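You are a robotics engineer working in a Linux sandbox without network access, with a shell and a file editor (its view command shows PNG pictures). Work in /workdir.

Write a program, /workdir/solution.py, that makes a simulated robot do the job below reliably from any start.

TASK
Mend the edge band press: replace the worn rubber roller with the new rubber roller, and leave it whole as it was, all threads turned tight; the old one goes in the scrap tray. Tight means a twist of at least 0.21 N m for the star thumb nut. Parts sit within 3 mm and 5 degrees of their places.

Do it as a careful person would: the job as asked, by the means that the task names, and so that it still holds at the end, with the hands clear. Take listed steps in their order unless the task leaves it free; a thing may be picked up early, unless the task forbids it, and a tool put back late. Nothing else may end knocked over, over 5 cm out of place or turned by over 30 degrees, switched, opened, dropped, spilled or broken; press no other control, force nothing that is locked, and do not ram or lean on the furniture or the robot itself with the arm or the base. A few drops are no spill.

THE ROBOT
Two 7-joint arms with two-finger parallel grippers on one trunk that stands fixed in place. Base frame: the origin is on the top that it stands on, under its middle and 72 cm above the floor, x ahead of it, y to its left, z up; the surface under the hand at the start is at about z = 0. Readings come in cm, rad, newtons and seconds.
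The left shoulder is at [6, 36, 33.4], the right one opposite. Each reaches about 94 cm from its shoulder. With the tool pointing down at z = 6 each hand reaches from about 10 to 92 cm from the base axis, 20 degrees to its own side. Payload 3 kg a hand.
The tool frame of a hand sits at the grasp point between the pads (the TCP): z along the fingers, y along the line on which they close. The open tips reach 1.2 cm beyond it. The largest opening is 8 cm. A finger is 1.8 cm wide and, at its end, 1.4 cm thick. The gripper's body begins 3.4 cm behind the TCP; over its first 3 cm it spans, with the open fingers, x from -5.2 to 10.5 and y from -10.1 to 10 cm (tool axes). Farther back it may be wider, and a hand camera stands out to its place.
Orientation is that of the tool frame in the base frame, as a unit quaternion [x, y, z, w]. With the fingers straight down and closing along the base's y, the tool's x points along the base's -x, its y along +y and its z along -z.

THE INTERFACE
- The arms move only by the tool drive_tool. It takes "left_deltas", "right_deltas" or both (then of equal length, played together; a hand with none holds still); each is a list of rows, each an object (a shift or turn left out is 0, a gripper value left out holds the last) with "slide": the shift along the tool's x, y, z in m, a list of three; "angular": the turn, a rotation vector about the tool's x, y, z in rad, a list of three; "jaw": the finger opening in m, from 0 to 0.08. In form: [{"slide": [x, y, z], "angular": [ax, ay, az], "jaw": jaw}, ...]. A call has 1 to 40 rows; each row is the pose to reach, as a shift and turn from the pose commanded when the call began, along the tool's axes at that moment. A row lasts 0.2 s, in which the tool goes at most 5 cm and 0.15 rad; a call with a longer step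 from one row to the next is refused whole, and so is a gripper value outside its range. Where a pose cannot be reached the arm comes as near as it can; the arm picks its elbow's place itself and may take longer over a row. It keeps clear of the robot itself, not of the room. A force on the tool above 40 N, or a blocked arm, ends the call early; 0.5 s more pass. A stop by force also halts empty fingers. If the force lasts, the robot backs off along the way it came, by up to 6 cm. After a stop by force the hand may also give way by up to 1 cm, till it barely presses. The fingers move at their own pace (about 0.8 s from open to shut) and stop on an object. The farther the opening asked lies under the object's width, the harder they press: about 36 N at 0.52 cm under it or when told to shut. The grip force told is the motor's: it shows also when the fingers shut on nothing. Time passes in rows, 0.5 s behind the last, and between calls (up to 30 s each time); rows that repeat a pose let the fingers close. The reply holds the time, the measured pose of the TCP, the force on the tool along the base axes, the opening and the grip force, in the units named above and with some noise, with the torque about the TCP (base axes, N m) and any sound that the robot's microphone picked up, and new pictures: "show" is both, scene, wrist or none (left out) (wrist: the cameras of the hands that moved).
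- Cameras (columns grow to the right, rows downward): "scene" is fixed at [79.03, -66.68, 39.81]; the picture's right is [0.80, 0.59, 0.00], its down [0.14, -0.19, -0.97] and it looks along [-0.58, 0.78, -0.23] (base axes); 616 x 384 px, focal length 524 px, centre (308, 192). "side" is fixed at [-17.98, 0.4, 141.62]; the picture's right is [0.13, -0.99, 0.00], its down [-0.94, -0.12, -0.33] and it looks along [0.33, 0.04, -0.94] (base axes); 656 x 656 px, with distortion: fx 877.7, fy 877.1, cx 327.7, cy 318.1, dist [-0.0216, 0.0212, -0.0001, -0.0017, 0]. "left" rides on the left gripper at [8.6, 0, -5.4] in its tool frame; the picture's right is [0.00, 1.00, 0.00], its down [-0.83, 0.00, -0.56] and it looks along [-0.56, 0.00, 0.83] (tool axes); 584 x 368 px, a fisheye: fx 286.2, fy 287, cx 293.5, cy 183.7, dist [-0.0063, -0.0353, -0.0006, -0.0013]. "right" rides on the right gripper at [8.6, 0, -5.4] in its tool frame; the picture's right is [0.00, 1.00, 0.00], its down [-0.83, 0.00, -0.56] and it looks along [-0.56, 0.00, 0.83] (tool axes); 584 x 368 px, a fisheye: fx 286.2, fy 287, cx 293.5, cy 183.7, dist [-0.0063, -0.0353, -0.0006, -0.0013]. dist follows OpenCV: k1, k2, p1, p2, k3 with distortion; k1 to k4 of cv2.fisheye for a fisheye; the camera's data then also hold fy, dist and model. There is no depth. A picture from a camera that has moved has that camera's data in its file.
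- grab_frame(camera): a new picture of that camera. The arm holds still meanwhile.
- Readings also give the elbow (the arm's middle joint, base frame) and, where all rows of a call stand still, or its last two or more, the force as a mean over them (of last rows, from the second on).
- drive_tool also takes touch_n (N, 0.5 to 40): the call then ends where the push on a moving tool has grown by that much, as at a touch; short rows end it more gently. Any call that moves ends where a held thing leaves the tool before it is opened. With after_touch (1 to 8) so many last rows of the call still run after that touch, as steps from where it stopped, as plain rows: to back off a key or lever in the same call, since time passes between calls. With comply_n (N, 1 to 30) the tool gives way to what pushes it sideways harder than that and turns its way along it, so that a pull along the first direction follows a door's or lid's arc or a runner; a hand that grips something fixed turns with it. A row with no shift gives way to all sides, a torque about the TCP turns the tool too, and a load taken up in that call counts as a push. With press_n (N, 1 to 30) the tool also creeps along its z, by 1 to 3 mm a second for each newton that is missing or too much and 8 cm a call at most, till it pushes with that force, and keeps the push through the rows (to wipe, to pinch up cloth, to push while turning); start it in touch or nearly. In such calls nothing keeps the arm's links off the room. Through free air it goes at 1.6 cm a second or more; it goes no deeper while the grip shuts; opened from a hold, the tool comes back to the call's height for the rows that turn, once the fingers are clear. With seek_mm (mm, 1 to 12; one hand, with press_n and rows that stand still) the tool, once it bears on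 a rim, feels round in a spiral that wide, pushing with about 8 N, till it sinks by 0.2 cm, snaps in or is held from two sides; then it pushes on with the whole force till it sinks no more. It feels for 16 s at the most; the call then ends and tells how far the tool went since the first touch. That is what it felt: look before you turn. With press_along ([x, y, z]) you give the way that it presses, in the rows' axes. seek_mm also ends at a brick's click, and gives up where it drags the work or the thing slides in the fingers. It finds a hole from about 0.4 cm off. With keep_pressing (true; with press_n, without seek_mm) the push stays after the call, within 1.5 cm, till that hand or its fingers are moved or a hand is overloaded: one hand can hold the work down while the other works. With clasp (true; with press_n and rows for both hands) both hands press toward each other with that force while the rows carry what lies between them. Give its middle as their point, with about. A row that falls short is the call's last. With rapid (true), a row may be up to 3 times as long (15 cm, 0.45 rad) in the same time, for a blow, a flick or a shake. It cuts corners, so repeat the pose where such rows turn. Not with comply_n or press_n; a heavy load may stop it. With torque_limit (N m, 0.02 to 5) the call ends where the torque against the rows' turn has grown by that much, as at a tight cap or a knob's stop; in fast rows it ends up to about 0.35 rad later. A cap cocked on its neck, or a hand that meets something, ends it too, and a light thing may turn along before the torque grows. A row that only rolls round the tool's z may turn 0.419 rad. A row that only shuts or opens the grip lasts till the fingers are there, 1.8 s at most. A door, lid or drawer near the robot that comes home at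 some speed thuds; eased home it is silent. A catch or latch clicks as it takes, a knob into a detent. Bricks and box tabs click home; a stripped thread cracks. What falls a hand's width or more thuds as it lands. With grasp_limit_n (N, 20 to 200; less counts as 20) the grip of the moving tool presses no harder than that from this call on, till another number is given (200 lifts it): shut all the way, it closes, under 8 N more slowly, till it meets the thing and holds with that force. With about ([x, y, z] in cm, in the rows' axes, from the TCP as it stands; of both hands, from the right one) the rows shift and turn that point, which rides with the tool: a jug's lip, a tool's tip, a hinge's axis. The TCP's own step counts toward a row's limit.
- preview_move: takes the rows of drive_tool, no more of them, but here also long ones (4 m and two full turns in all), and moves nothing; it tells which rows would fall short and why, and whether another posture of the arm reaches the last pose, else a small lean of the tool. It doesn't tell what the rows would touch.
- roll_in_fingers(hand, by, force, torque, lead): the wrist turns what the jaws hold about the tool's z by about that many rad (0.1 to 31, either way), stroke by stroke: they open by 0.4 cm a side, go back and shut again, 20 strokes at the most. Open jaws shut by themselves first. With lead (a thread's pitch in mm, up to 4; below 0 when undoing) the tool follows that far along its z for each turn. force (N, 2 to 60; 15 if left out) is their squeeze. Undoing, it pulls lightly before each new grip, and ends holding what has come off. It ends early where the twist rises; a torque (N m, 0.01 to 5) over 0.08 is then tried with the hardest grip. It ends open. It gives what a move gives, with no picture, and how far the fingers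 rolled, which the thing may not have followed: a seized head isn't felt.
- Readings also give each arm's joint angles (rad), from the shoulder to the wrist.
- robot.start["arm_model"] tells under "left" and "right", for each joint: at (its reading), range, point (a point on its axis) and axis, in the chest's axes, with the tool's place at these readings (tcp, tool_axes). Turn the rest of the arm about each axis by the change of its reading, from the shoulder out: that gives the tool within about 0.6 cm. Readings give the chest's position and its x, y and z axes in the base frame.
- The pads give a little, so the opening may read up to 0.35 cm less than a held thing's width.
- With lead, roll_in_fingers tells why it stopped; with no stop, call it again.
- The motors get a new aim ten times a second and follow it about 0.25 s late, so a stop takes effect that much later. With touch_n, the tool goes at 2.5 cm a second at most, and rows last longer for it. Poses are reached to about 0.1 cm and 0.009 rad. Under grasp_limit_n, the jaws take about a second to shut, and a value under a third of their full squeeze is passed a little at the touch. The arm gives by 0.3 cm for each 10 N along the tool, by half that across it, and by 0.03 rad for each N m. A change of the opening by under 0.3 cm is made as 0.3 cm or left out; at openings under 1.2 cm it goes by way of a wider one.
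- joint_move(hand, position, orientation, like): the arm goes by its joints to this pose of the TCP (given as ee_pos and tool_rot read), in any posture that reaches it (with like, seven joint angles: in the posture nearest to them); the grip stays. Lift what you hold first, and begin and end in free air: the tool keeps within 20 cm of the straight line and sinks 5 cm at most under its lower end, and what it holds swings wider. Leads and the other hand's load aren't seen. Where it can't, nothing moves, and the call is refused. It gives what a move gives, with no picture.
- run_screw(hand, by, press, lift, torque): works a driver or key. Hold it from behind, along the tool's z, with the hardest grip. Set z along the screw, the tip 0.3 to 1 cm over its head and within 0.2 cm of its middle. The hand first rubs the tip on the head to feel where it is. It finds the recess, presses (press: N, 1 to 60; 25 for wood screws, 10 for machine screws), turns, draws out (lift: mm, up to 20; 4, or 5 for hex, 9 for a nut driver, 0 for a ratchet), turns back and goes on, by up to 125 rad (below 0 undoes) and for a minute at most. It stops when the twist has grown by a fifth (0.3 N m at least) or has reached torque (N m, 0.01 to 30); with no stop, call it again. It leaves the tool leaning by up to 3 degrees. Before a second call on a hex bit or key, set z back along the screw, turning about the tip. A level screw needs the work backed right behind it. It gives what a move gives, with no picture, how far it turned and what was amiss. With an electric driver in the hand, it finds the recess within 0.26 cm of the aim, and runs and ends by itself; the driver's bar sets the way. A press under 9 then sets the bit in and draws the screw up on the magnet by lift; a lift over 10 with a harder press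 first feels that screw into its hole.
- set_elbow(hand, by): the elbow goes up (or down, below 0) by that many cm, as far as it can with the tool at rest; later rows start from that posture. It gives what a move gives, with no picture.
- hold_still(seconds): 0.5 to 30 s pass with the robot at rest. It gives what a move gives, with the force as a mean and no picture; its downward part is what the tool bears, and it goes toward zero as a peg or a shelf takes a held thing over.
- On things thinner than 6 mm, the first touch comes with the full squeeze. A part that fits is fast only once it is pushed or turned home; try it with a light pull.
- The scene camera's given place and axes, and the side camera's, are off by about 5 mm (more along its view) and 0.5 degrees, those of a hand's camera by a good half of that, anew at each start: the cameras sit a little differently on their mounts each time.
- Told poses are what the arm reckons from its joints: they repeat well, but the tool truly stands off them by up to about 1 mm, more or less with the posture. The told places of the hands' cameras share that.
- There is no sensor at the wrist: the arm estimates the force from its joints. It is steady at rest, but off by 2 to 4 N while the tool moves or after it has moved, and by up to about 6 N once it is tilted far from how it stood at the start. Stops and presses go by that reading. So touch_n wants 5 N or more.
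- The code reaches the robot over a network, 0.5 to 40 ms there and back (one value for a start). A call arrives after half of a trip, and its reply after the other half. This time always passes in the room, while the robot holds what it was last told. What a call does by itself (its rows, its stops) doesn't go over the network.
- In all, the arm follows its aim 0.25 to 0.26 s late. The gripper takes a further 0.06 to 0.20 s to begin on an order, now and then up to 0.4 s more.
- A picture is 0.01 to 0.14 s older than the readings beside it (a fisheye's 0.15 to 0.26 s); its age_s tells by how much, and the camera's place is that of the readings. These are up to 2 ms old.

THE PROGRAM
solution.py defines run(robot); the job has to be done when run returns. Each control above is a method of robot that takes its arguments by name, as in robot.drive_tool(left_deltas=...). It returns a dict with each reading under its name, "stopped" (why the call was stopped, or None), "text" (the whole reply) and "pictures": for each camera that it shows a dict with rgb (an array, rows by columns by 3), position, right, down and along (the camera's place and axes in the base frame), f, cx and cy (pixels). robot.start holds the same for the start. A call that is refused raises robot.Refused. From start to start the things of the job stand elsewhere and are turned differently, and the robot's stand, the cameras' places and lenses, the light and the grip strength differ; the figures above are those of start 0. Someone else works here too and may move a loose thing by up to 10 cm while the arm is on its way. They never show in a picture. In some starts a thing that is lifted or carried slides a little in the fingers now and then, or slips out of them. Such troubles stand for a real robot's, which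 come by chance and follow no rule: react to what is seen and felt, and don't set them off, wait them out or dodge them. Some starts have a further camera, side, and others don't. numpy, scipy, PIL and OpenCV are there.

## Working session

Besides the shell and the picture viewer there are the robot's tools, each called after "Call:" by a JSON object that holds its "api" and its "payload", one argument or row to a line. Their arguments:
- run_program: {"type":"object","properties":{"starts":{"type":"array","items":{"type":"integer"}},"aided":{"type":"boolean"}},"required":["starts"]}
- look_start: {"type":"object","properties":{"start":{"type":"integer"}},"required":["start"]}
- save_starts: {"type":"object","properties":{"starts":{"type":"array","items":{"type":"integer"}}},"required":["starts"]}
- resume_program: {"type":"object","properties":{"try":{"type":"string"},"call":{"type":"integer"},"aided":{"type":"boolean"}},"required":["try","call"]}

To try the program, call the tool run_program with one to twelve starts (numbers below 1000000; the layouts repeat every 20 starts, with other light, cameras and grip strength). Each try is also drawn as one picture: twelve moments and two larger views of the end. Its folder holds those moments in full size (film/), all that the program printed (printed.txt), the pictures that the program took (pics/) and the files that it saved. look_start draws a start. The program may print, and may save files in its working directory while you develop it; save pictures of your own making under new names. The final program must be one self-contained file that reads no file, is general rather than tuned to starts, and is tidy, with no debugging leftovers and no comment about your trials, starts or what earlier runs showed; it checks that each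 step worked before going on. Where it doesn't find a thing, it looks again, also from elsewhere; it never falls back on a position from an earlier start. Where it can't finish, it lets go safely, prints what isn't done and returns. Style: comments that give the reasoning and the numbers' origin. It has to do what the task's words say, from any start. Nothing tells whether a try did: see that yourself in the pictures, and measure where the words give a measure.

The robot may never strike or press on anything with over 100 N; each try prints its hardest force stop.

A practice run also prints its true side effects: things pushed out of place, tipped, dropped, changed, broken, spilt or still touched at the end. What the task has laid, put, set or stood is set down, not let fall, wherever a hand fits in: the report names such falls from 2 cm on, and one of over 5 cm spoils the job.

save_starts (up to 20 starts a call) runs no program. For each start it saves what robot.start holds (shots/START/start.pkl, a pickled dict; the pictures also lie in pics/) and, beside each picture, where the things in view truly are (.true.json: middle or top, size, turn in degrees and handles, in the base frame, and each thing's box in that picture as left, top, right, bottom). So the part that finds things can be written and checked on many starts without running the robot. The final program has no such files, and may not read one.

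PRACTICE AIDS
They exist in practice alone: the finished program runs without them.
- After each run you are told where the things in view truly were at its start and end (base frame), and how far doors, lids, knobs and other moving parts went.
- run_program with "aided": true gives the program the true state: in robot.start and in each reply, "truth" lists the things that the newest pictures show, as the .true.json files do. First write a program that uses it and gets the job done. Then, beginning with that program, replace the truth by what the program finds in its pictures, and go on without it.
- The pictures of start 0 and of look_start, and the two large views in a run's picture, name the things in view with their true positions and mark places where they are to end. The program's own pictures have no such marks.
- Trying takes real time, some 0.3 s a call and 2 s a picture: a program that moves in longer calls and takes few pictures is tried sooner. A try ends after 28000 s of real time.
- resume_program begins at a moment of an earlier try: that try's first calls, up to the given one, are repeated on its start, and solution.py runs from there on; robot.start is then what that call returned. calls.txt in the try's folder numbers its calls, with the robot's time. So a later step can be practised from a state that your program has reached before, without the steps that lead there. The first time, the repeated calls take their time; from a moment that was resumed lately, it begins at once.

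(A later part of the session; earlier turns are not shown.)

```bash
cd /workdir; cat src/d_workplace.py
```

```text
# ------------------------------------------------------ finding the things

class Workplace:
    """The arms, the things on the board, and the ways of finding out where these are."""

    def __init__(self, robot):
        self.right, self.left = Arm(robot, 'right'), Arm(robot, 'left')
        self.press = None       # the frame of the press, once it is found
        self.first_look = None  # the press and a view of it, to measure shifts against

        # The long parts are laid by in front of the press, far enough apart for the
        # fingers; the small ones to the right of them, out of their way.
        aside = (10, -18)
        holes = [circle(0.5, 0, y, 0.4) for y in (-STUD, -5, 0, 5, STUD)]
        self.nuts = [Nut('star nut', (3.2, 2.1), ('red',), (0, y, 13.55), aside, 1.7)
                     for y in (-STUD, STUD)]
        self.guard = Part('finger guard', (5.2, 23.6, 0.5), ('yellow',), (0, 0, 12.25),
                          (20, 0), 1.05, guard_stripes(), (1.8,))
        self.spacers = [Sleeve('spacer sleeve', (2.0, 1.8), ('black',), (0, y, 11.1), aside, 1.4)
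                        for y in (-STUD, STUD)]
        self.yoke = Part('yoke', (2.8, 22.8, 0.8), ('steel', 'black'), (0, 0, 9.8),
                         (13, 0), 1.3, holes, (4.4, 2.6, 1.1))
        self.collar = Part('brass collar', (2.8, 1.2), ('yellow',), (0, 0, 8.8), aside, 1.35)
        self.worn = Part('worn roller', (4.4, 4.0), ('brown', 'black'), (0, 0, 6.2), aside, 3.4)
        self.new = Part('new roller', (4.4, 4.0), ('orange',), (0, 0, 6.2), aside, 3.4)
        self.tray = Tray('scrap tray', (10, 12, 3.5), ('blue',))
        self.stack = [*self.nuts, self.guard, *self.spacers, self.yoke, self.collar, self.worn]
        self.things = [*self.stack, self.new, self.tray]

    # -- what is known

    def seat_of(self, part):
        return part.at(self.press.world(part.seat), self.press.rot)

    def set_press(self, press):
        self.press = press
        for part in self.things:
            if part.state == 'seated':
                part.put(self.seat_of(part), 'seated')

    def solids(self, *without):
        if self.press is None:
            return list(ROBOT)
        fixtures = [solid.at(self.press.world(solid.pos), self.press.rot @ solid.rot)
                    for solid in press_fixtures()]
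        things = [part for part in self.things if part not in without and part.state != 'unknown']
        if self.tray in without:
            # What lies in the tray goes with it.
            things = [part for part in things if not self.tray.contains(part)]
        return [*ROBOT, *fixtures, *things]

    def terrain(self, *without):
        return Terrain([piece for solid in self.solids(*without) for piece in solid.pieces()])

    # -- getting a view

    def other(self, arm):
        return self.left if arm is self.right else self.right

    def use(self, arm):
        if not self.other(arm).parked:
            self.other(arm).park(self.terrain())
        arm.unpark()
        return arm

    def arm_for(self, pos):
        """The right arm if it can work there, since only its camera is calibrated."""
        return self.left if self.left.near(pos) and not self.right.near(pos) else self.right

    def view_from(self, arm, pos, rot):
        """A picture with the hand at this pose, or None if it cannot get there."""
        terrain = self.terrain()
        if self.use(arm).twist() > 0.8 or not arm.travel(pos, rot, terrain):
            arm.rise(terrain)
            if not arm.travel(pos, rot, terrain):
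                return None
        if pos[2] > 30:
            arm.unwind()
        view = arm.look()
        view.yaw = heading(rot)
        # The wood's colour is the median over the board (before that is found, over the
        # bench in front of the robot, most of which the board covers).
        x, y = np.meshgrid(np.arange(-6, 25), np.arange(-35, 36))
        points = np.c_[x.ravel(), y.ravel(), np.full(x.size, BOARD)]
        if self.press is None:
            points += (24, 5, 0)
        else:
            points = self.press.world(points)
            points = points[terrain.height(points, 1.8) < BOARD + 0.1]
        pixels = view.project(points)
        pixels = pixels[view.inside(pixels)]
        if len(pixels) > 100 or arm.wood is None:
            arm.wood = np.median(sample(view.tint, pixels), axis=0)
        view.wood = arm.wood
        return view

    def overviews(self):
        """Views from high up with the camera nearly straight down, each from a new place."""
        for x, y in ((9, -10), (2, 0), (16, 2), (8, -24), (9, 12)):
            pos = np.array([24.0 + x, 8 + y, 36]) if self.press is None else self.press.world([x, y, 36])
            view = self.right.near(pos) and self.view_from(self.right, pos, down(0, 25))
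            if view:
                yield view

    def close_view(self, part, unlike=None):
        """A near view of the place where the part is thought to be.

        It comes from a side where nothing hides the part, for a long part broadside, and
        if unlike is a yaw, from well away from that.
        """
        arm, others, everything = self.use(self.arm_for(part.pos)), self.terrain(part), self.terrain()
        rim = part.at(part.pos + 0.3 * UP).corners()
        options = []
        for yaw in np.arange(0, 360, 15) + heading(part.rot) * (not part.round):
            rot = down(yaw)
            # 27 degrees off the vertical puts the part a little above the picture's middle.
            sight = turn('z', yaw) @ turn('y', -27) @ -UP
            for farther in (0, 4, 8, 13):
                eye = part.pos - (16 + 0.4 * part.half.max() + farther) * sight
                pos = eye - rot @ CAMERA
                hand = pos + hand_cloud(arm.opening) @ rot.T
                if arm.reaches(pos, rot) and everything.clearance(hand, 1.8) > 1.5:
                    lines = rim + np.linspace(0.03, 1, 50)[:, None, None] * (eye - rim)
                    hidden = (lines[..., 2] < others.height(lines)).any(0).mean()
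                    cost = 8 * hidden + farther / 6 + abs(arm.swing(pos, rot)) / 180
                    if unlike is not None:
                        apart = abs(wrap(yaw - unlike))
                        cost += 6 * (apart < 70) + max(part.APART - apart, 0) / 45
                    elif not part.round:
                        cost += 4 * abs(np.sin(np.radians(yaw - heading(part.rot))))
                    options.append((cost, pos, rot))
                    break
        options.sort(key=lambda option: option[0])
        return next(filter(None, (self.view_from(arm, pos, rot) for _, pos, rot in options)), None)

    # -- reading a view

    def look_alikes(self, part, view):
        """The mask of the pixels in which other things may show the part's colours."""
        mask = np.zeros(view.rgb.shape[:2], np.uint8)
        # Higher things are drawn later, since they hide lower ones.
        for solid in sorted(self.solids(part), key=lambda solid: solid.pos[2]):
            if solid.colours:
                alike = bool(set(solid.colours) & set(part.colours))
                mask[view.cover([solid.shown().outline(view.eye)])] = alike
            if solid in (self.guard, self.yoke) and 'black' in part.colours:
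                # Steel looks black only on its shaded sides; of these tops only the marks do.
                top = solid.world(solid.half * [(-1, -1, 1), (1, -1, 1), (1, 1, 1), (-1, 1, 1)])
                mask[view.cover([along_ring(top, 0.4)])] = False
                mask[view.cover([solid.world(mark) for mark in solid.marks])] = True
        return cv2.dilate(mask, np.ones((7, 7))) > 0

    def blobs(self, part, view):
        """The patches of the part's colours that no other thing accounts for, of a fitting size."""
        pixels = view.pixels()
        ground = view.on_plane(pixels, BOARD)
        if self.press is None:
            beyond = np.hypot(ground[..., 0] - 25, ground[..., 1] / 2) > 24
        else:
            # The leaflets show the parts too, and the bench is as grey as steel.
            x, y, _ = np.moveaxis(self.press.local(ground), -1, 0)
            back, side = (-8, 42) if 'steel' in part.colours else (-20, 48)
            beyond = (x > 26) | (x < back) | (np.abs(y) > side)
        unseen = beyond | ~view.inside(pixels)
        blind = unseen | self.look_alikes(part, view) | view.coloured(part.HIDDEN_BY)
        mask = (view.coloured(part.colours) & ~unseen).astype(np.uint8)
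        count, labels = cv2.connectedComponents(cv2.morphologyEx(mask, cv2.MORPH_OPEN, np.ones((3, 3))))
        labels[blind] = 0
        found = []
        for label in np.nonzero(np.bincount(labels.ravel(), minlength=count)[1:] > 40)[0] + 1:
            blob = Blob(view, labels == label, blind)
            drawn = view.cover([rough_pose(part, blob, BOARD + part.half[2]).shown().outline(view.eye)])
            if 0.2 < len(blob.points) / max(drawn.sum(), 1) < 3.5:
                found.append(blob)
        return found

    def nearest_blob(self, part, view):
        if view is None:
            return None
        expected = view.project(part.pos)
        return min(self.blobs(part, view), key=lambda blob: length(blob.middle - expected), default=None)

    def resting_poses(self, part, blob, terrain, upright=False):
        """The part fitted to a blob in each way that it may rest on what lies behind that."""
        ray = blob.view.eye + np.outer(np.arange(5, 90, 0.1), blob.view.rays(blob.middle))
        # The line of sight may just miss what the part is perched on, or graze a peg.
        grounds = [terrain.height(ray, margin) for margin in (-0.6, 0.6)]
        poses = []
        for rot, height in part.rests(heading(rough_pose(part, blob, BOARD).rot)):
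            if rot[2, 2] > 0.9 or not upright:
                for support in {ground[np.argmax(ray[:, 2] - height <= ground)] for ground in grounds}:
                    pose = part.at(rough_pose(part, blob, support + height).pos, rot)
                    poses.append(fit_outline(pose, [blob], 3))
        return poses

    def best_pose(self, part, blobs, terrain):
        """The pose that best explains two blobs seen from different sides, and its overlap."""
        def overlap(pose):
            return np.mean([blob.overlap(pose) for blob in blobs])

        # The left camera is not calibrated, so its two views may disagree by a cm or more.
        agree = 0.5 if self.arm_for(part.pos) is self.right else 1.6
        options = []
        for pose in self.resting_poses(part, blobs[0], terrain):
            other = fit_outline(pose, blobs[1:], 2)
            off = length(other.pos - pose.pos) / agree
            if off < 1:
                # A part mostly rests flat, so that wins over a free fit that is no better.
                score = (blobs[0].overlap(pose) + blobs[1].overlap(other)) / 2 + 0.07 * (1 - off ** 2)
                options.append((score, pose.at((pose.pos + other.pos) / 2), 'level'))
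        if part.seat is not None:
            middle, seat = crossing(blobs)[0], self.seat_of(part)
            starts = [rough_pose(part, blobs[0], middle[2]).at(middle), seat]
            if part.round:
                # On its peg it can only stand straight; a loose nut sits on top of the thread.
                for pose in (seat, seat.at(seat.pos + ENGAGED * (part in self.nuts) * UP)):
                    options.append((overlap(pose) + 0.15, pose, 'level'))
                starts += [part.at(middle, turn('z', yaw) @ turn('y', lean))
                           for yaw in range(0, 360, 60) for lean in (50, 90)]
            for start in starts:
                pose = fit_outline(start, blobs, 6)
                options += [(overlap(either), either, 'askew') for either in (pose, pose.flipped())]
        return max(options, key=lambda option: option[0], default=(0, part, 'askew'))

    def examine(self, part):
        """Look closely where the part is thought to be.  True if it is there; its pose is then set."""
        terrain = self.terrain(part)
        blob = self.nearest_blob(part, self.close_view(part))
        if blob is None:
            return False
        pose = max(self.resting_poses(part, blob, terrain, upright=True), key=blob.overlap)
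        state = 'level'
        # One view will do for a part that stands as the hand left it, or as it was last seen.
        # The farther it is from there, the better it has to fit.
        if part.state != 'level' or blob.overlap(pose) < 0.62 + 0.25 * length(pose.pos - part.pos):
            if length(blob.middle - blob.view.project(part.pos)) > 45:
                part.put(pose, 'askew')
                blob = self.nearest_blob(part, self.close_view(part))
            other = blob and self.close_view(part, unlike=blob.view.yaw)
            pairs = [[blob, second] for second in self.blobs(part, other)] if other else []
            if not pairs:
                return False
            score, pose, state = self.best_pose(part, min(pairs, key=lambda p: crossing(p)[1]), terrain)
            if score < 0.6:
                return False
        # Of two like ends the higher counts as the top.  If the part lies, it is the end that
        # did before, or else the one away from the press, as after toppling off the board.
        top = 10 * UP + (2 * part.rot[:, 2] + (pose.pos - self.press.pos) / 50) * (1, 1, 0)
        if part.EITHER_WAY_UP and pose.rot[:, 2] @ top < 0:
            pose = pose.flipped()
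        # The stripes cover a fifth of the guard's top; its underside is plain.
        part.overturned = part is self.guard and blob.dark_share() < 0.1
        if pose.lean() > 12 or part.overturned:
            state = 'askew'
        if state == 'level' and part.marks:
            pose = fit_marks(pose, blob.view)
        if part.seat is not None and pose.lean() < 8 and not part.overturned:
            off = pose.pos - self.seat_of(part).pos
            if length(off[:2]) < 0.6 and abs(off[2]) < 1.0:
                pose, state = self.seat_of(part), 'seated'
        part.put(pose, state)
        part.seen_from = blob.view.yaw
        return True

    def glimpses(self, part, view):
        """Likely poses of a part in an overview, the best fitting first."""
        terrain = self.terrain(part)
        options = [(blob.overlap(pose), pose) for blob in self.blobs(part, view)
                   for pose in [max(self.resting_poses(part, blob, terrain, True), key=blob.overlap)]]
        return [pose for score, pose in sorted(options, key=lambda option: -option[0]) if score > 0.3]

    def feel_yoke(self):
        """Find the yoke if it is on its pegs, where it looks like the steel round it.

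        Seen end on, it then hides the coloured roller and base along its middle.  The shut
        fingers feel how high its ends are, and so press it home if it only hangs.
        """
        arm, seat = self.right, self.seat_of(self.yoke)
        if self.view_of_press(90).shows(Solid((1.6, 16, 0.1), seat.pos, seat.rot, seat.colours)) < 0.9:
            return False
        arm.set_jaws(0)
        self.yoke.put(seat.at(seat.pos + 4.4 * UP), 'askew')  # the highest that it can be
        heights = {}
        for y in (-7.4, 7.4, -7.4):  # midway between a pin and a stud
            pos = seat.world([0, y, seat.half[2] + FINGERTIP])
            if not arm.travel(pos, seat.rot @ down(90), self.terrain()):
                raise Mishap('the right hand cannot get at the yoke')
            arm.land(pos[2])
            heights[y] = arm.pos[2] - pos[2]
            arm.follow([(pos + 6 * UP, arm.rot)], 1.5)
        if max(heights.values()) < 0.25:
            self.yoke.put(seat, 'seated')
        else:
            tilt = turn('x', np.degrees(np.arctan2(heights[7.4] - heights[-7.4], 14.8)))
            self.yoke.put(seat.at(seat.pos + np.mean([*heights.values()]) * UP, seat.rot @ tilt), 'askew')
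        return True

    def locate(self, part):
        """Find a loose thing: first where it should be, then all over the board."""
        if part is self.yoke and length(self.press.local(part.pos)[:2]) < 4 and self.feel_yoke():
            return
        if part.state != 'unknown' and self.examine(part):
            return
        part.state = 'unknown'
        for view in self.overviews():
            for pose in self.glimpses(part, view)[:3]:
                part.put(pose, 'askew')
                if self.examine(part):
                    return
                part.state = 'unknown'
        raise Stuck(f'the {part.name} is not to be found')

    def take_stock(self, also=()):
        """Check in an overview that the loose things, and also these, are where they should be."""
        view = next(self.overviews(), None)
        if view is None:
            raise Mishap('the right hand finds no way to a view of the board')
        for part in self.things:
            if (part.state in ('level', 'askew') or part in also) and view.shows(part) < 0.4:
                last_seen = copy.copy(part)
                try:
                    self.locate(part)
                except Stuck:
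                    # Another part may lie on it; it is looked for again when it is needed.
                    part.put(last_seen, 'askew')

    # -- the press

    def find_press(self):
        """Find the press by its yellow guard, and calibrate the right camera on the stripes."""
        for overview in self.overviews():
            # Seen against the board, the raised guard looks larger than it is.
            poses = [(blob, fit_outline(rough_pose(self.guard, blob, self.guard.seat[2]), [blob], 3))
                     for blob in self.blobs(self.guard, overview)]
            poses = [pose for blob, pose in poses if blob.overlap(pose) > 0.7]
            if not poses:
                continue
            guard = poses[0]
            for part in self.stack:
                part.state = 'seated'
            self.set_press(Solid((0, 0), np.r_[guard.pos[:2], 0], guard.rot))
            # Turns of the hand show the mount's shift, moves along the guard its twist,
            # and different heights its lean.
            views = [self.view_from(self.right, self.press.world(pos), self.press.rot @ down(yaw))
                     for pos, yaw in (((3, -7, 25), 0), ((1, 5, 19), 0), ((0, 0, 18.5), 90),
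                                      ((0, 5, 19), 180), ((-1, -6, 21), 180))]
            views = list(filter(None, views))
            if len(views) < 4:
                continue
            mount, guard, miss = calibrate(guard, views)
            if miss < 0.6:
                self.right.mount = mount
                overview.correct(mount)
                self.set_press(Solid((0, 0), np.r_[guard.pos[:2], 0], guard.rot))
                self.first_look = (self.press, self.view_of_press())
                return overview
        raise Stuck('the press is not to be found')

    def view_of_press(self, yaw=0):
        view = self.view_from(self.right, self.press.world([0, 0, 19]), self.press.rot @ down(yaw))
        if view is None:
            raise Mishap('the right hand finds no way to a view of the press')
        return view

    def check_press(self):
        """The press is not fixed to the board, and the work on it may have shifted it."""
        self.set_press(follow_press(self.press, self.view_of_press(), *self.first_look))

    def survey(self):
        """Find the press, the tray and the new roller."""
        overview = self.find_press()
        for part in (self.tray, self.new):
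            poses = self.glimpses(part, overview)
            if poses:
                part.put(poses[0], 'askew')
        for part in (self.tray, self.new):
            if part.state == 'unknown':
                self.locate(part)
```

```bash
cd /workdir; head -300 src/e_job.py
```

```text
# ----------------------------------------------------------------- the job

STROKE = 4.7  # rad; as much as the wrist can turn in one go
# The job asks for 0.21 N m.  The torque reading is off by up to 0.1 N m, and the fingers
# slip on the star at about 0.5 N m.
TIGHT = 0.33
TRIES = 10


class Job(Workplace):

    def __init__(self, robot):
        super().__init__(robot)
        # The grasps of this step: those that were made, and those that the arm found no way to.
        self.tried, self.barred = [], []

    # -- taking a part and putting it down

    def fits(self, arm, width, pos, rot, terrain, room, rough=False):
        """Whether the open hand has room at a pose: (cost, height to add, opening), or None.

        It may go up to room higher.  A wide opening and a wide berth are preferred, and a
        wider opening still for a part whose place is known only roughly.
        """
        if not arm.reaches(pos, rot):
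            return None
        choices = [(3.0, 1.2)] * rough + [(1.5, 1.2), (1.4, 0.8), (1.2, 0.4), (0.8, 0.2)]
        for rank, (extra, margin) in enumerate(choices):
            opening = min(width + extra, 8.0)
            lack = max(0, 0.06 - terrain.clearance(pos + hand_cloud(opening) @ rot.T, margin))
            if lack <= room:
                return rank + 2 * lack, lack, opening
        return None

    def grasps(self, arm, part, terrain=None):
        """The poses at which an arm can take a part, the best first: (position, turn, opening)."""
        terrain, options = terrain or self.terrain(part), []
        rough = arm is self.left or part.state == 'askew'
        for cost, pos, rot, room in part.holds():
            fit = self.fits(arm, part.span(rot), pos, rot, terrain, room, rough)
            if fit and not count_like(self.barred, pos, rot, 3, 0.15):
                cost += fit[0] + abs(arm.swing(pos, rot)) / 360
                # What did not work before is likely to fail in the same way again.
                cost += 2 * count_like(self.tried, pos, rot, 1.5, 0.5)
                if part.state == 'level' and part.seen_from is not None:
                    # A look tells less well how far off a part is than how far aside, so
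                    # let the fingers, which centre it, close along the line of sight.
                    cost += abs(np.cos(np.radians(heading(rot) - part.seen_from)))
                options.append((cost, pos + fit[1] * UP, rot, fit[2]))
        return [option[1:] for option in sorted(options, key=lambda option: option[0])]

    def approach(self, arm, part, grasps):
        """Bring the open fingers down round a part, by the first grasp that the arm can follow."""
        terrain = self.terrain()
        self.use(arm)
        for pos, rot, opening in grasps[:60]:
            if opening != arm.opening:
                arm.set_jaws(opening)
            if arm.travel(pos, rot, terrain):
                break
            self.barred.append((pos, rot))
        else:
            raise Mishap(f'the {arm.side} hand cannot get at the {part.name}')
        self.tried.append((pos, rot))
        stopped = arm.feel(pos + 0.6 * UP, rot, 0.5) and arm.feel(pos + 0.6 * UP, rot)
        if not stopped:
            arm.feel(pos + 0.3 * UP, rot)
            arm.feel(pos, rot, 0.15) and arm.feel(pos, rot, 0.15)
        if arm.pos[2] > pos[2] + 0.25:
            raise Mishap(f'something is in the way of the fingers at the {part.name}')

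    def grip(self, arm, part):
        """Close on a part; 0.8 under its width the fingers press with their full force."""
        width = part.span(arm.rot)
        arm.set_jaws(max(width - 0.8, 0))
        if not arm.grips() or arm.read('finger_gap') > width + 0.5:
            part.state = 'askew'
            raise Mishap(f'the fingers did not close on the {part.name} as they should')

    def hold(self, arm, part, pose):
        """Note that the part, at this pose, is now in the hand; the fingers have centred it."""
        offset = (pose.pos - arm.pos) @ arm.rot * (1, 0, 1)
        rot = arm.rot.T @ pose.rot
        if not part.round:
            # They have also squared it up.
            side = np.sign(rot[1, 0]) * np.array([0.0, 1.0, 0.0])
            up = rot[:, 2] * (1, 0, 1) / length(rot[::2, 2])
            rot = np.c_[side, np.cross(up, side), up]
        arm.load, arm.part = part.at(offset, rot), part
        arm.load.width = pose.span(arm.rot)
        part.state = 'unknown'

    def lift_clear(self, arm):
        """Raise the held part straight up off its pegs or from between its neighbours."""
        # A tilted long part wedges on its pegs, the more so the harder it is pulled.  It comes
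        # free when its low end is raised.
        pose = arm.carried()
        slope = 0 if pose.round else np.arcsin(pose.rot[2, 1])
        if abs(slope) > 0.03:
            arm.feel(arm.pos + abs(slope) * pose.half[1] * UP, spin(-slope * pose.rot[:, 0]) @ arm.rot)
        rise = -self.terrain().clearance(arm.carried().cloud(), 0.4)
        height, rot = arm.pos[2] + max(rise, 0) + SLIDE + arm.droop, arm.rot
        if not arm.feel_to(height, step=0.45):
            return
        # It may have tilted in the fingers; which way, trying shows.
        for tilt in () if pose.round else (6, -6, 9, -9):
            arm.feel(arm.pos - 0.1 * UP)
            arm.feel(arm.pos + 0.8 * UP, rot @ turn('y', tilt), 0.15)
            if not arm.feel_to(height):
                return
        # A bore that rubs on its pin takes a firmer pull than a touch.
        if arm.feel_to(height, step=0.2, force=2 * arm.TOUCH):
            raise Mishap(f'the {arm.part.name} sticks')

    def pick(self, arm, part):
        if part in self.nuts and part.state == 'seated':
            return self.unscrew(part)
        self.approach(arm, part, self.grasps(self.use(arm), part))
        self.grip(arm, part)
        self.hold(arm, part, part)
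        return self.lift_clear(arm)

    def release(self, arm, opening, pose, state):
        """Open the fingers, note where the part is, and draw the hand up out of the way."""
        arm.part.put(pose, state)
        arm.let_go(opening)
        self.withdraw(arm)

    def withdraw(self, arm):
        hand = arm.pos + hand_cloud(arm.opening) @ arm.rot.T
        rise = 1.5 - self.terrain().clearance(hand, 1.8)
        if rise > 0:
            arm.follow([(arm.pos + rise * UP, arm.rot)], 1.5)

    def turns_for(self, arm, choosy):
        """The turns of the hand in which it may put down what it holds, with their costs."""
        load = arm.load
        if not load.round:
            return [(0, self.press.rot @ turn('z', flip) @ load.rot.T) for flip in (0, 180)]
        tilts = load.rightings(load.rot[:, 2])
        # What the hand holds straight goes down straight.
        spread = 0 if tilts[0][1] == 0 else 1.5
        return [(cost, down(yaw, tilt)) for cost, tilt in tilts for yaw in range(0, 360, 10)
                if cost <= tilts[0][0] + spread or not choosy]

    def placings(self, arm, middle, terrain, choosy=True):
        """Poses of the hand that bring the held part's middle there, the best first.

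        Each is (how tight the fit is, position, turn, opening).
        """
        options = []
        for cost, rot in self.turns_for(arm, choosy):
            pos = middle - rot @ arm.load.pos
            if arm.load.round and abs(arm.carried(pos, rot).rot[2, 2]) < 0.99:
                pos[2] -= terrain.clearance(arm.carried(pos, rot).cloud())
            # Where the fingertips reach lower than the part, it slides the last 3 mm itself.
            fit = self.fits(arm, arm.load.width, pos, rot, terrain, 0.4)
            if fit:
                cost += fit[0] + abs(arm.swing(pos, rot)) / 360
                options.append((cost, fit[0], pos + fit[1] * UP, rot, fit[2]))
        return [option[1:] for option in sorted(options, key=lambda option: option[0])]

    def set_down(self, arm, pos, rot, opening, terrain):
        """Carry the part to a pose, lower it till it rests, and let go.  False if there is no way."""
        if not arm.travel(pos, rot, terrain):
            return False
        highest = pos[2] + SLIDE + arm.droop  # at which the part may touch down
        if arm.pos[2] > highest + 0.5:
            arm.follow([(np.r_[pos[:2], highest + 0.2], rot)], 1.2)
        arm.land(pos[2])
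        if arm.pos[2] > highest:
            raise Mishap(f'something lies where the {arm.part.name} was to go')
        # What was askew when it was taken may have been misjudged.
        self.release(arm, opening, arm.carried().settled(terrain), 'askew' if arm.droop else 'level')
        return True

    def can_retake(self, pose, terrain):
        """Whether the right hand has room to take a part let go there in about the best way."""
        holds = pose.settled(terrain).holds()
        least = min(hold[0] for hold in holds)
        return any(self.fits(self.right, pose.width + 0.4, pos, rot, terrain, room)
                   for cost, pos, rot, room in holds if cost < least + 1.5)

    def free_spots(self, part, terrain, gap):
        """Places with a gap of bare board round the part, the nearest to its own spot first."""
        x, y = np.meshgrid(np.arange(7, 24.0), np.arange(-38, 20.0))
        spots = np.c_[x.ravel(), y.ravel(), np.full(x.size, BOARD + part.half[2])]
        costs = np.hypot(*(spots[:, :2] - part.spot).T)
        if part.round:
            costs += 30 * (np.abs(spots[:, 1]) < 16)  # keep off the long parts' way
        # The tray may be out of the right hand's reach, so the left must get at the worn roller.
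        arms = (self.right, self.left) if part is self.worn else (self.right,)
        for middle in self.press.world(spots[np.argsort(costs)]):
            footprint = part.at(middle, self.press.rot).cloud()
            if (all(arm.near(middle) for arm in arms) and terrain.height(footprint).min() > BOARD - 0.1
                    and terrain.height(footprint, gap).max() < BOARD + 0.1):
                yield middle

    def free_places(self, arm, terrain, choosy):
        """Placings on the board; choosy ones leave the part upright and easy to take again."""
        spots = self.free_spots(arm.part, terrain, 2.6 if choosy else 1.2)
        for middle in itertools.islice(spots, 150):
            for fit, pos, rot, opening in self.placings(arm, middle, terrain, choosy)[:12:3]:
                if not choosy or fit < 2.4 and self.can_retake(arm.carried(pos, rot), terrain):
                    yield pos, rot, opening

    def lay_by(self, arm):
        terrain = self.terrain()
        for choosy in (True, False):
            for placing in itertools.islice(self.free_places(arm, terrain, choosy), 16):
                if self.set_down(arm, *placing, terrain):
                    return
        raise Mishap(f'there is no free place for the {arm.part.name}')

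    def make_ready(self, part, arm):
        """See to it that the part stands level and well measured where this arm can take it."""
        for _ in range(5):
            if part.state != 'seated':
                self.locate(part)
            grasps = self.grasps(arm, part)
            if grasps and part.state != 'askew':
                pos, rot, _ = grasps[0]
                if abs(part.local(pos)[1]) < 0.5 and rot[2, 2] < -0.99:
                    return
            self.move_aside(part)
        raise Mishap(f'the {part.name} will not stand')

    def move_aside(self, part):
        """Take a part, however it lies, and lay it by as nearly upright as one go allows."""
        for _ in range(4):
            arm = self.arm_that_grips(part)
            if arm:
                self.pick(arm, part)
                return self.lay_by(self.hand_over(arm) if part.overturned else arm)
            self.make_room(part)
            self.locate(part)
        raise Mishap(f'there is no room to grip the {part.name}')

    def arm_that_grips(self, part, *gone):
        """An arm that has room to take the part, or would have with those things gone."""
        first, terrain = self.arm_for(part.pos), self.terrain(part, *gone)
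        return next((arm for arm in (first, self.other(first)) if self.grasps(arm, part, terrain)), None)

    def make_room(self, part):
        """For a part that has fallen close to other things: move it, or one of them, away."""
        movable = [other for other in self.things if other.state in ('level', 'askew')
                   and other not in (part, self.tray) and self.arm_that_grips(other)]
        movable.sort(key=lambda other: length(other.pos - part.pos))
        in_the_way = [other for other in movable if self.arm_that_grips(part, other)]
        if not in_the_way and self.drag_out(part):
            return
        if not movable:
            raise Mishap(f'the {part.name} lies where the hand cannot get at it')
        other = (in_the_way or movable)[0]
        self.locate(other)
        self.move_aside(other)

    def ways_out(self, arm, part, terrain):
        """Shifts, the shortest first, that slide a part past all else to where it can be gripped."""
        cloud = part.cloud()
        bears = min(terrain.clearance(cloud), 0) - 0.3
        for distance, yaw in itertools.product(np.arange(1, 10, 0.7), range(0, 360, 45)):
            direction = turn('z', heading(part.rot) + yaw)[:, 0]
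            # It may end a little short of the aim or beyond it.
            goals = (part.at(part.pos + (distance + off) * direction) for off in (-0.35, 0.35))
            if (terrain.clearance(swept(cloud, distance * direction)) > bears
                    and all(self.grasps(arm, goal.settled(terrain), terrain) for goal in goals)):
                yield distance * direction

    def drag_out(self, part):
        """Slide or roll a part away under the shut fingers.  False if there is no way to.

        They grip it better than it grips the wood.  Told to go 3 mm lower than its top, the
        arm gives, and presses with about 10 N.
        """
        arm, terrain = self.use(self.arm_for(part.pos)), self.terrain(part)
        for shift, margin in itertools.product(self.ways_out(arm, part, terrain), (1.2, 0.6, 0.2)):
            # Near a long part's leading edge the fingers are farther from what it lies against.
            place = part.pos[:2] + shift[:2] / length(shift) * 0.7 * (not part.round) * part.rot[2, 2] ** 2
            top = np.r_[place, part.top(*place[:, None])]
            for tilt, yaw in itertools.product(TILTS, range(0, 360, 15)):
                rot = down(heading(part.rot) + yaw, tilt)
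                pos = top - rot @ (-0.9 * np.sign(tilt), 0, FINGERTIP)  # the tips' lowest edge
                if (arm.reaches(pos, rot) and arm.reaches(pos + shift, rot)
                        and terrain.clearance(swept(pos + hand_cloud(0) @ rot.T, shift), margin) > 0.1):
                    arm.set_jaws(0)
                    if arm.travel(pos, rot, self.terrain()):
                        arm.land(pos[2])
                        pos = arm.pos - 0.3 * UP
                        arm.follow([(pos, rot)], 0.5)
                        arm.feel(pos + shift, rot, 0.5, 2 * arm.TOUCH)
                        part.put(part.at(part.pos + shift), 'askew')
                        arm.feel(arm.pos + UP)
                        self.withdraw(arm)
                        return True
        return False

    def hand_over(self, giver):
        """Turn the held guard over by giving it to the other hand, which is returned.
```

```bash
cd /workdir; tail -n +301 src/e_job.py
```

```text
        The hands meet face to face and grip 3 cm apart, as a finger is 1.8 wide.
        """
        taker, part, terrain = self.other(giver), giver.part, self.terrain()
        try:
            giver.face_other(terrain)
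            taker.face_other(terrain)
            taker.set_jaws(8)
            giver.follow([((giver.facing + taker.facing) / 2, giver.rot)], 2.0)
            pose = giver.carried().flipped()
            gripped = pose.local(giver.pos)[1]
            pos = pose.world([0, gripped - np.copysign(3, gripped), part.grip - part.half[2]])
            rot = min((pose.rot @ down(yaw) for yaw in (90, -90)), key=lambda option: option[2, 0])
            taker.follow([(pos - 5 * rot[:, 2], rot)], 2.0)
            if taker.feel(pos, rot) and taker.feel(pos, rot):
                raise Mishap('something is in the way between the hands')
            self.grip(taker, pose)
            self.hold(taker, part, pose)
            giver.let_go(8)
            part.overturned = False
        finally:
            for arm in sorted((giver, taker), key=lambda arm: bool(arm.load)):
                if not arm.load:
                    arm.set_jaws(8)
                arm.face_down()
                if not arm.load:
                    arm.park(terrain)
        return taker

    # -- the nuts

    def held_by_thread(self):
        """Pull lightly; if the nut does not come, let the pull off again."""
        arm = self.right
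        start, rot = arm.pos, arm.rot
        held = arm.feel_to(start[2] + 0.9, start[2], step=0.15)
        if held:
            arm.follow([(start, rot)], 1.0)
        return held

    def unscrew(self, nut):
        arm = self.use(self.right)
        pos = nut.world([0, 0, nut.grip - nut.half[2] + ENGAGED * (nut.strokes == 0)])
        loose = nut.width + 0.8
        wrists = arm.stroke_start(-STROKE) - np.arange(4)
        self.approach(arm, nut, [(pos, down(arm.yaw_at(pos, wrist)), loose + 0.5) for wrist in wrists])
        self.grip(arm, nut)
        advance = 0.0
        for _ in range(nut.STROKES + 6):
            if nut.strokes == 0:
                self.hold(arm, nut, nut.at(nut.pos + ENGAGED * UP))
                if not self.held_by_thread():
                    return self.lift_clear(arm)
                arm.load, nut.state = None, 'seated'
            if arm.stroke(-STROKE, (loose, advance)) or not arm.grips():
                nut.state = 'askew'
                raise Mishap('the nut could not be turned')
            nut.strokes = max(nut.strokes - 1, 0)
            advance = -PITCH * STROKE / (2 * np.pi)
        raise Mishap('the nut does not come off')

    def screw_on(self, nut):
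        """Start the held nut on its stud and run it down.  False if the thread did not take."""
        arm, terrain = self.right, self.terrain()
        middle = self.seat_of(nut).pos + ENGAGED * UP
        rot = down(arm.yaw_at(middle, arm.stroke_start(STROKE)))
        pos = middle - rot @ arm.load.pos
        self.lower_onto_pegs(pos, rot, terrain, 0.25)
        # The fingers must not open before the thread holds the nut.
        for _ in range(2):
            arm.stroke(STROKE)
            if self.held_by_thread():
                break
            self.lift_clear(arm)
            self.lower_onto_pegs(pos, rot, terrain, -0.1)
        else:
            return False
        nut.put(self.seat_of(nut), 'seated')
        arm.load, nut.strokes = None, 1
        # Quick strokes up to a turn short of the seat.
        while nut.strokes < 7:
            nut.strokes += 1
            if arm.stroke(STROKE, (nut.width + 0.8, PITCH * STROKE / (2 * np.pi)), torque_limit=0.45):
                break
        return True

    def tighten(self, nut):
        """Turn the nut in the fingers till the twist has risen to TIGHT twice running."""
        arm, turned, stops = self.right, nut.strokes * STROKE, 0
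        nut.strokes = nut.STROKES
        for _ in range(7):
            stop = arm.call('roll_in_fingers', hand='right', by=8 if stops == 0 else 2, force=30,
                            lead=10 * PITCH, torque=TIGHT)
            turned += arm.reading['fingers rolled']
            stops = stops + 1 if 'twist' in stop else 0
            if stops == 2:
                break
        arm.set_jaws(nut.width + 1.5)
        self.withdraw(arm)
        if stops < 2:
            raise Mishap('the nut does not come tight')
        # It must have run down nearly its whole thread, or something under it sits high.
        if turned / (2 * np.pi) * PITCH < ENGAGED - 0.2:
            raise Mishap('the nut came tight too early')

    # -- building up

    def lower_onto_pegs(self, pos, rot, terrain, slack):
        """Lower the held part to its seat.  False if it stays more than slack above that."""
        arm = self.right
        if not arm.travel(pos, rot, terrain):
            raise Mishap(f'the hand finds no way to the seat of the {arm.part.name}')
        for ledge in arm.load.ledges:
            arm.feel(pos + (ledge + 0.1) * UP, rot)
            arm.rock_down(pos + (ledge - 0.1) * UP, rot)
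        arm.feel(np.r_[pos[:2], arm.pos[2] - 0.3], rot)
        arm.land(pos[2])
        for _ in range(4):
            if arm.pos[2] < pos[2] + slack:
                return True
            before = arm.pos[2]
            arm.seek()
            if arm.pos[2] > before - 0.15:
                break
        return arm.pos[2] < pos[2] + slack

    def slip_on(self, part):
        """Put the held part on its pegs.  False if it will not go down."""
        arm, terrain = self.right, self.terrain()
        seat = self.seat_of(part)
        options = self.placings(arm, seat.pos, terrain)
        if not options:
            raise Mishap(f'there is no room for the hand at the seat of the {part.name}')
        _, pos, rot, opening = options[0]
        # The lowest place at which a part can catch leaves its middle 0.7 above its seat.
        if not self.lower_onto_pegs(pos, rot, terrain, 0.55):
            return False
        self.release(arm, opening, seat, 'seated')
        return True

    # -- the steps, each of which is tried again after a mishap

    def stand_new_roller(self):
        """This comes first, so that the press is not taken apart in vain."""
        self.make_ready(self.new, self.right)

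    def take_off(self, part):
        self.take_stock()
        if part.state != 'seated':
            self.locate(part)
        self.move_aside(part)

    def scrap(self, part):
        self.take_stock()
        for _ in range(4):
            self.locate(self.tray)
            if part.state != 'seated':
                self.locate(part)
                if self.tray.contains(part):
                    return
            arm = self.arm_for(self.tray.pos)
            # Only the right camera is true enough for what sits on the press.
            ready = part.state == 'level' or part.state == 'seated' and arm is self.right
            if not (ready and self.grasps(arm, part)):
                self.move_aside(part)
                continue
            self.pick(arm, part)
            terrain = self.terrain()
            middle = np.r_[self.tray.pos[:2], terrain.height(self.tray.pos) + part.half[2]]
            options = self.placings(arm, middle, terrain)[:8]
            if not any(self.set_down(arm, *option[1:], terrain) for option in options):
                raise Mishap('the hand cannot get into the tray')
        raise Mishap('the worn roller is not in the tray')

    def put_on(self, part):
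        self.take_stock()
        self.check_press()
        self.make_ready(part, self.right)
        self.pick(self.right, part)
        if not (self.screw_on(part) if part in self.nuts else self.slip_on(part)):
            raise Mishap(f'the {part.name} did not go on')
        if part in self.nuts:
            self.tighten(part)

    def inspect(self):
        """A last look at what can still be seen: the guard, the nuts and the tray."""
        outer = (self.guard, *self.nuts)
        self.scrap(self.worn)
        self.take_stock(outer)
        for part in outer:
            if part.state != 'seated':
                raise Stuck(f'the {part.name} is not in its place')

    # -- mishaps

    def recover(self, mishap):
        """Get both hands empty and clear after a mishap."""
        for _ in range(4):
            try:
                for arm in (self.right, self.left):
                    if arm.load:
                        self.get_rid_of_load(arm)
                    elif isinstance(mishap, Slip) and mishap.arm is arm:
                        # It has fallen about straight down.
                        pose = mishap.last_seen
                        ground = self.terrain().height(pose.pos) + pose.half[2]
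                        arm.part.put(pose.at(np.r_[pose.pos[:2], min(ground, pose.pos[2])]), 'askew')
                    if arm.part and arm.pos[2] < 30:
                        arm.set_jaws(max(arm.opening, arm.part.width + 1.2))
                    self.withdraw(arm)
                return
            except Mishap as further:
                print(f'While recovering: {further}.')
                mishap = further

    def get_rid_of_load(self, arm):
        """Lay the held part by; failing that, lower it where it is till it rests."""
        try:
            arm.load.state = 'askew'  # it may have turned in the fingers
            self.lift_clear(arm)
            self.lay_by(arm)
        except Slip:
            raise
        except Mishap:
            if arm.load:
                arm.feel_to(FINGERTIP)
                self.release(arm, arm.load.width + 1.2, arm.carried(), 'askew')

    def persist(self, step, *arguments):
        self.tried, self.barred = [], []
        for _ in range(TRIES):
            try:
                return step(*arguments)
            except Mishap as mishap:
                print(f'Trying again, as {mishap}.')
                self.recover(mishap)
        raise Stuck(f'a step failed {TRIES} times')

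    def steps(self):
        """What is to be done, in order: (what it achieves, the step, its part if any)."""
        above = self.stack[:-1]
        return [('things found', self.survey),
                ('new roller made ready', self.stand_new_roller),
                *((f'{part.name} taken off', self.take_off, part) for part in above),
                ('worn roller put in the scrap tray', self.scrap, self.worn),
                *((f'{part.name} put on', self.put_on, part) for part in (self.new, *above[::-1])),
                ('work inspected', self.inspect)]

    def clear_hands(self):
        for arm in (self.right, self.left):
            try:
                if arm.load:
                    self.get_rid_of_load(arm)
                self.withdraw(arm)
                arm.park(self.terrain())
            except Mishap as mishap:
                print(f'While clearing the hands: {mishap}.')


def run(robot):
    job = Job(robot)
    to_do = job.steps()
    try:
        while to_do:
            job.persist(*to_do[0][1:])
            to_do.pop(0)
        print('The press is mended, and the worn roller is in the scrap tray.')
    except Stuck as reason:
        print(f'Stopped, as {reason}.  Not done: {", ".join(step[0] for step in to_do)}.')
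    job.clear_hands()
```

```bash
cd /workdir; cat runs/029_start97/printed.txt; grep -n -i "above\|over 40\|blocked\| N " runs/029_start97/log.txt | cut -c1-240 | head -20; grep -n "SAY\|STEP" runs/029_start97/log.txt | cut -c1-120
```

```text
3 messages; last: The press is mended, and the worn roller is in the scrap tray.
290:348 t612 drive r 2  [27.9, 3.12, 7.68] yaw 110.11 z(0.000 -0.003) F [1.2, 0.1, -1.3] gap 4.29 q [0.939, -0.794] el [15, -23, 62] the force on the tool passed its limit at 40 N (the readings 
1:STEP 0 t0 survey
22:STEP 34 t34 stand_new_roller
29:STEP 42 t44 take_off star nut
57:STEP 72 t142 take_off star nut
86:STEP 103 t239 take_off finger guard
105:STEP 124 t273 take_off spacer sleeve
123:STEP 144 t302 take_off spacer sleeve
140:STEP 163 t333 take_off yoke
158:STEP 183 t362 take_off brass collar
168:SAY Trying again, as the brass collar slipped out of the fingers.
194:STEP 225 t420 scrap worn roller
266:STEP 316 t560 put_on new roller
297:STEP 351 t615 put_on brass collar
322:STEP 379 t653 put_on yoke
339:SAY Trying again, as the yoke slipped out of the fingers.
374:STEP 440 t744 put_on spacer sleeve
399:STEP 468 t785 put_on spacer sleeve
426:STEP 497 t827 put_on finger guard
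454:STEP 528 t873 put_on star nut
492:STEP 569 t1008 put_on star nut
529:STEP 609 t1138 inspect
549:SAY The press is mended, and the worn roller is in the scrap tray.
```

```bash
cd /workdir; sed -n 280,297p runs/029_start97/log.txt | cut -c1-230; for s in 90 91 92 93; do grep -A9 "put_on new roller" runs/029_start$s/log.txt >/dev/null; awk '/put_on new roller/{f=1} /put_on brass/{f=0} f' runs/029_start$s/log.txt | tail -9 | cut -c1-170; echo; done
```

```text
337 t590 drive r 14  [34.13, -18.18, 8.51] yaw 90.00 z(-0.007 0.001) F [1.2, -0.8, -1.0] gap 5.87 q [0.642, -1.028] el [13, -32, 65]  
338 t592 drive r 6 T [34.15, -18.17, 5.82] yaw 89.84 z(0.001 -0.001) F [0.8, -1.6, -0.2] gap 5.87 q [0.632, -1.035] el [16, -29, 64]  
339 t593 drive r 2 T [34.16, -18.17, 5.48] yaw 89.92 z(0.003 -0.000) F [0.9, -0.2, -1.2] gap 5.87 q [0.627, -1.04] el [16, -29, 64]  
340 t594 drive r 2 T [34.16, -18.18, 5.28] yaw 89.92 z(0.003 -0.000) F [1.1, -0.7, -0.7] gap 5.87 q [0.623, -1.042] el [17, -29, 63]  
341 t596 drive r 2  [34.16, -18.18, 5.28] yaw 90.32 z(0.004 -0.001) F [0.8, -1.6, 2.3] gap 4.29 q [0.625, -1.045] el [17, -29, 63]  
342 t597 drive r 3 T [34.09, -18.22, 6.42] yaw 90.32 z(0.001 -0.001) F [1.6, -0.3, -1.3] gap 4.29 q [0.634, -1.031] el [15, -30, 64]  
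344 t602 drive r 24  [28.07, 3.12, 15.91] yaw 109.79 z(-0.002 0.001) F [0.3, -0.9, -0.2] gap 4.29 q [0.932, -0.86] el [10, -28, 65]  
345 t603 drive r 2 T [27.96, 3.13, 15.6] yaw 109.79 z(-0.004 0.001) F [0.1, 0.0, 0.9] gap 4.29 q [0.932, -0.857] el [10, -28, 65]  
346 t605 drive r 26 T [28.02, 3.14, 13.86] yaw 109.70 z(-0.002 0.001) F [0.6, -0.7, -1.8] gap 4.29 q [0.929, -0.85] el [11, -27, 64] the force on the tool changed by as much as was asked; the c 
347 t606 drive r 30 T [27.98, 3.12, 13.8] yaw 109.79 z(-0.004 0.001) F [0.5, -0.5, 0.2] gap 4.29 q [0.929, -0.85] el [11, -27, 64] the force on the tool changed by as much as was asked; the c 
348 t612 drive r 2  [27.9, 3.12, 7.68] yaw 110.11 z(0.000 -0.003) F [1.2, 0.1, -1.3] gap 4.29 q [0.939, -0.794] el [15, -23, 62] the force on the tool passed its limit at 40 N (the readings 
SEEK [27.9   3.12  7.68]
LOWER new roller True [-0.05  0.02  0.  ]
349 pic right
INHAND release new roller [0.11 0.04 0.  ] tilt 0
350 t613 drive r 2  [27.9, 3.12, 7.67] yaw 110.11 z(0.000 -0.003) F [1.1, 0.1, -0.2] gap 5.91 q [0.937, -0.794] el [15, -23, 62]  
351 t615 drive r 4  [27.88, 3.14, 12.1] yaw 110.11 z(0.000 -0.003) F [0.8, -0.7, -0.2] gap 5.91 q [0.916, -0.827] el [12, -26, 64]  
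STEP 351 t615 put_on brass collar
328 t575 drive r 26 T [28.05, 13.08, 13.77] yaw 109.95 z(0.006 0.005) F [-0.4, 0.6, -0.9] gap 4.29 q [1.082, -0.742] el [13, -21, 62] the force on the tool changed by as 
329 t576 drive r 30 T [28.03, 13.07, 13.75] yaw 109.95 z(0.005 0.004) F [0.0, 0.4, -1.5] gap 4.29 q [1.08, -0.742] el [13, -21, 62] the force on the tool changed by as mu
330 t583 drive r 2  [27.96, 13.1, 7.6] yaw 109.95 z(-0.000 0.003) F [0.8, 0.8, -1.2] gap 4.26 q [1.075, -0.728] el [15, -18, 59] it sank and bears again, or is held from 
SEEK [27.96 13.1   7.6 ]
LOWER new roller True [-0.12  0.05 -0.01]
331 pic right
INHAND release new roller [-0.03  0.06 -0.01] tilt 0
332 t584 drive r 2  [27.96, 13.1, 7.6] yaw 109.95 z(-0.000 0.003) F [0.9, 1.0, -1.5] gap 5.87 q [1.075, -0.728] el [15, -18, 59]  
333 t586 drive r 5  [27.94, 13.05, 12.18] yaw 109.95 z(-0.000 0.003) F [1.9, 0.6, -0.7] gap 5.87 q [1.061, -0.737] el [14, -20, 61]  

350 t603 drive r 22  [28.1, 13.04, 15.77] yaw 109.95 z(0.004 -0.001) F [-1.6, -0.5, -0.7] gap 4.35 q [0.733, -0.649] el [15, -23, 62]  
351 t604 drive r 2 T [27.96, 12.88, 15.47] yaw 109.95 z(-0.006 -0.001) F [-0.5, -0.2, -2.3] gap 4.35 q [0.73, -0.658] el [15, -23, 62]  
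352 t609 drive r 26 T [27.97, 12.95, 7.91] yaw 109.95 z(-0.003 -0.000) F [-0.6, 0.5, 0.1] gap 4.35 q [0.784, -0.564] el [18, -20, 59]  
353 t611 drive r 6 T [27.96, 12.95, 7.58] yaw 109.95 z(-0.003 -0.000) F [-1.3, -0.4, 1.8] gap 4.35 q [0.787, -0.56] el [19, -20, 59] the force on the tool changed by as m
LOWER new roller True [-0.06  0.01  0.  ]
354 pic right
INHAND release new roller [-0.09  0.04  0.  ] tilt 0
355 t612 drive r 2  [27.95, 12.95, 7.57] yaw 109.95 z(-0.003 -0.000) F [-1.0, -0.3, 1.2] gap 5.95 q [0.787, -0.56] el [19, -20, 59]  
356 t614 drive r 5  [28.04, 12.94, 12.16] yaw 109.95 z(-0.003 -0.000) F [-2.1, 0.0, -0.9] gap 5.95 q [0.742, -0.613] el [17, -22, 61]  

388 t655 drive r 29 T [27.83, 13.14, 8.44] yaw 69.80 z(-0.004 -0.005) F [0.6, 0.8, -2.8] gap 4.34 q [0.916, 0.061] el [17, -19, 59] the force on the tool changed by as mu
389 t657 drive r 3 T [27.87, 13.14, 8.29] yaw 69.80 z(-0.004 -0.005) F [0.2, -0.5, -1.4] gap 4.34 q [0.915, 0.061] el [17, -19, 59] the force on the tool changed by as mu
390 t658 drive r 2 T [27.89, 13.14, 8.16] yaw 69.22 z(-0.012 -0.001) F [-1.4, -4.1, 2.6] gap 4.34 q [0.909, 0.058] el [17, -19, 59]  
391 t659 drive r 7 T [27.88, 13.14, 7.66] yaw 69.22 z(-0.011 -0.002) F [-1.1, -0.1, -0.1] gap 4.34 q [0.913, 0.065] el [17, -19, 59] the force on the tool changed by as m
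LOWER new roller True [0.09 0.01 0.03]
392 pic right
INHAND release new roller [ 0.09 -0.08  0.03] tilt 1
393 t660 drive r 2  [27.85, 13.22, 7.65] yaw 69.22 z(-0.011 -0.002) F [-1.9, 0.5, -0.6] gap 5.94 q [0.915, 0.066] el [17, -19, 59]  
394 t662 drive r 4  [27.81, 13.19, 12.14] yaw 69.22 z(-0.011 -0.002) F [-1.1, 0.7, -1.3] gap 5.94 q [0.888, 0.035] el [16, -21, 61]  

267 t465 drive r 26 T [27.95, 23.1, 13.74] yaw 119.74 z(-0.001 -0.002) F [-0.5, -2.2, 0.6] gap 4.37 q [0.757, -0.641] el [20, -18, 56] the force on the tool changed by as
268 t466 drive r 29 T [27.95, 23.08, 13.73] yaw 119.74 z(-0.001 -0.002) F [0.1, -2.6, 0.9] gap 4.37 q [0.757, -0.641] el [20, -18, 56] the force on the tool changed by as
269 t471 drive r 2  [27.89, 23.05, 7.6] yaw 119.74 z(0.003 0.005) F [0.6, -2.2, 2.2] gap 4.37 q [0.796, -0.599] el [21, -15, 53] it sank and bears again, or is held from 
SEEK [27.89 23.05  7.6 ]
LOWER new roller True [-0.07  0.01 -0.  ]
270 pic right
INHAND release new roller [ 0.07 -0.03 -0.  ] tilt 0
271 t472 drive r 2  [27.89, 23.05, 7.59] yaw 119.74 z(0.003 0.005) F [0.7, -2.3, 2.2] gap 5.96 q [0.796, -0.599] el [21, -15, 54]  
272 t474 drive r 5  [27.88, 23.01, 12.17] yaw 119.74 z(0.003 0.005) F [0.1, -1.9, -1.0] gap 5.96 q [0.761, -0.63] el [20, -17, 56]  
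```

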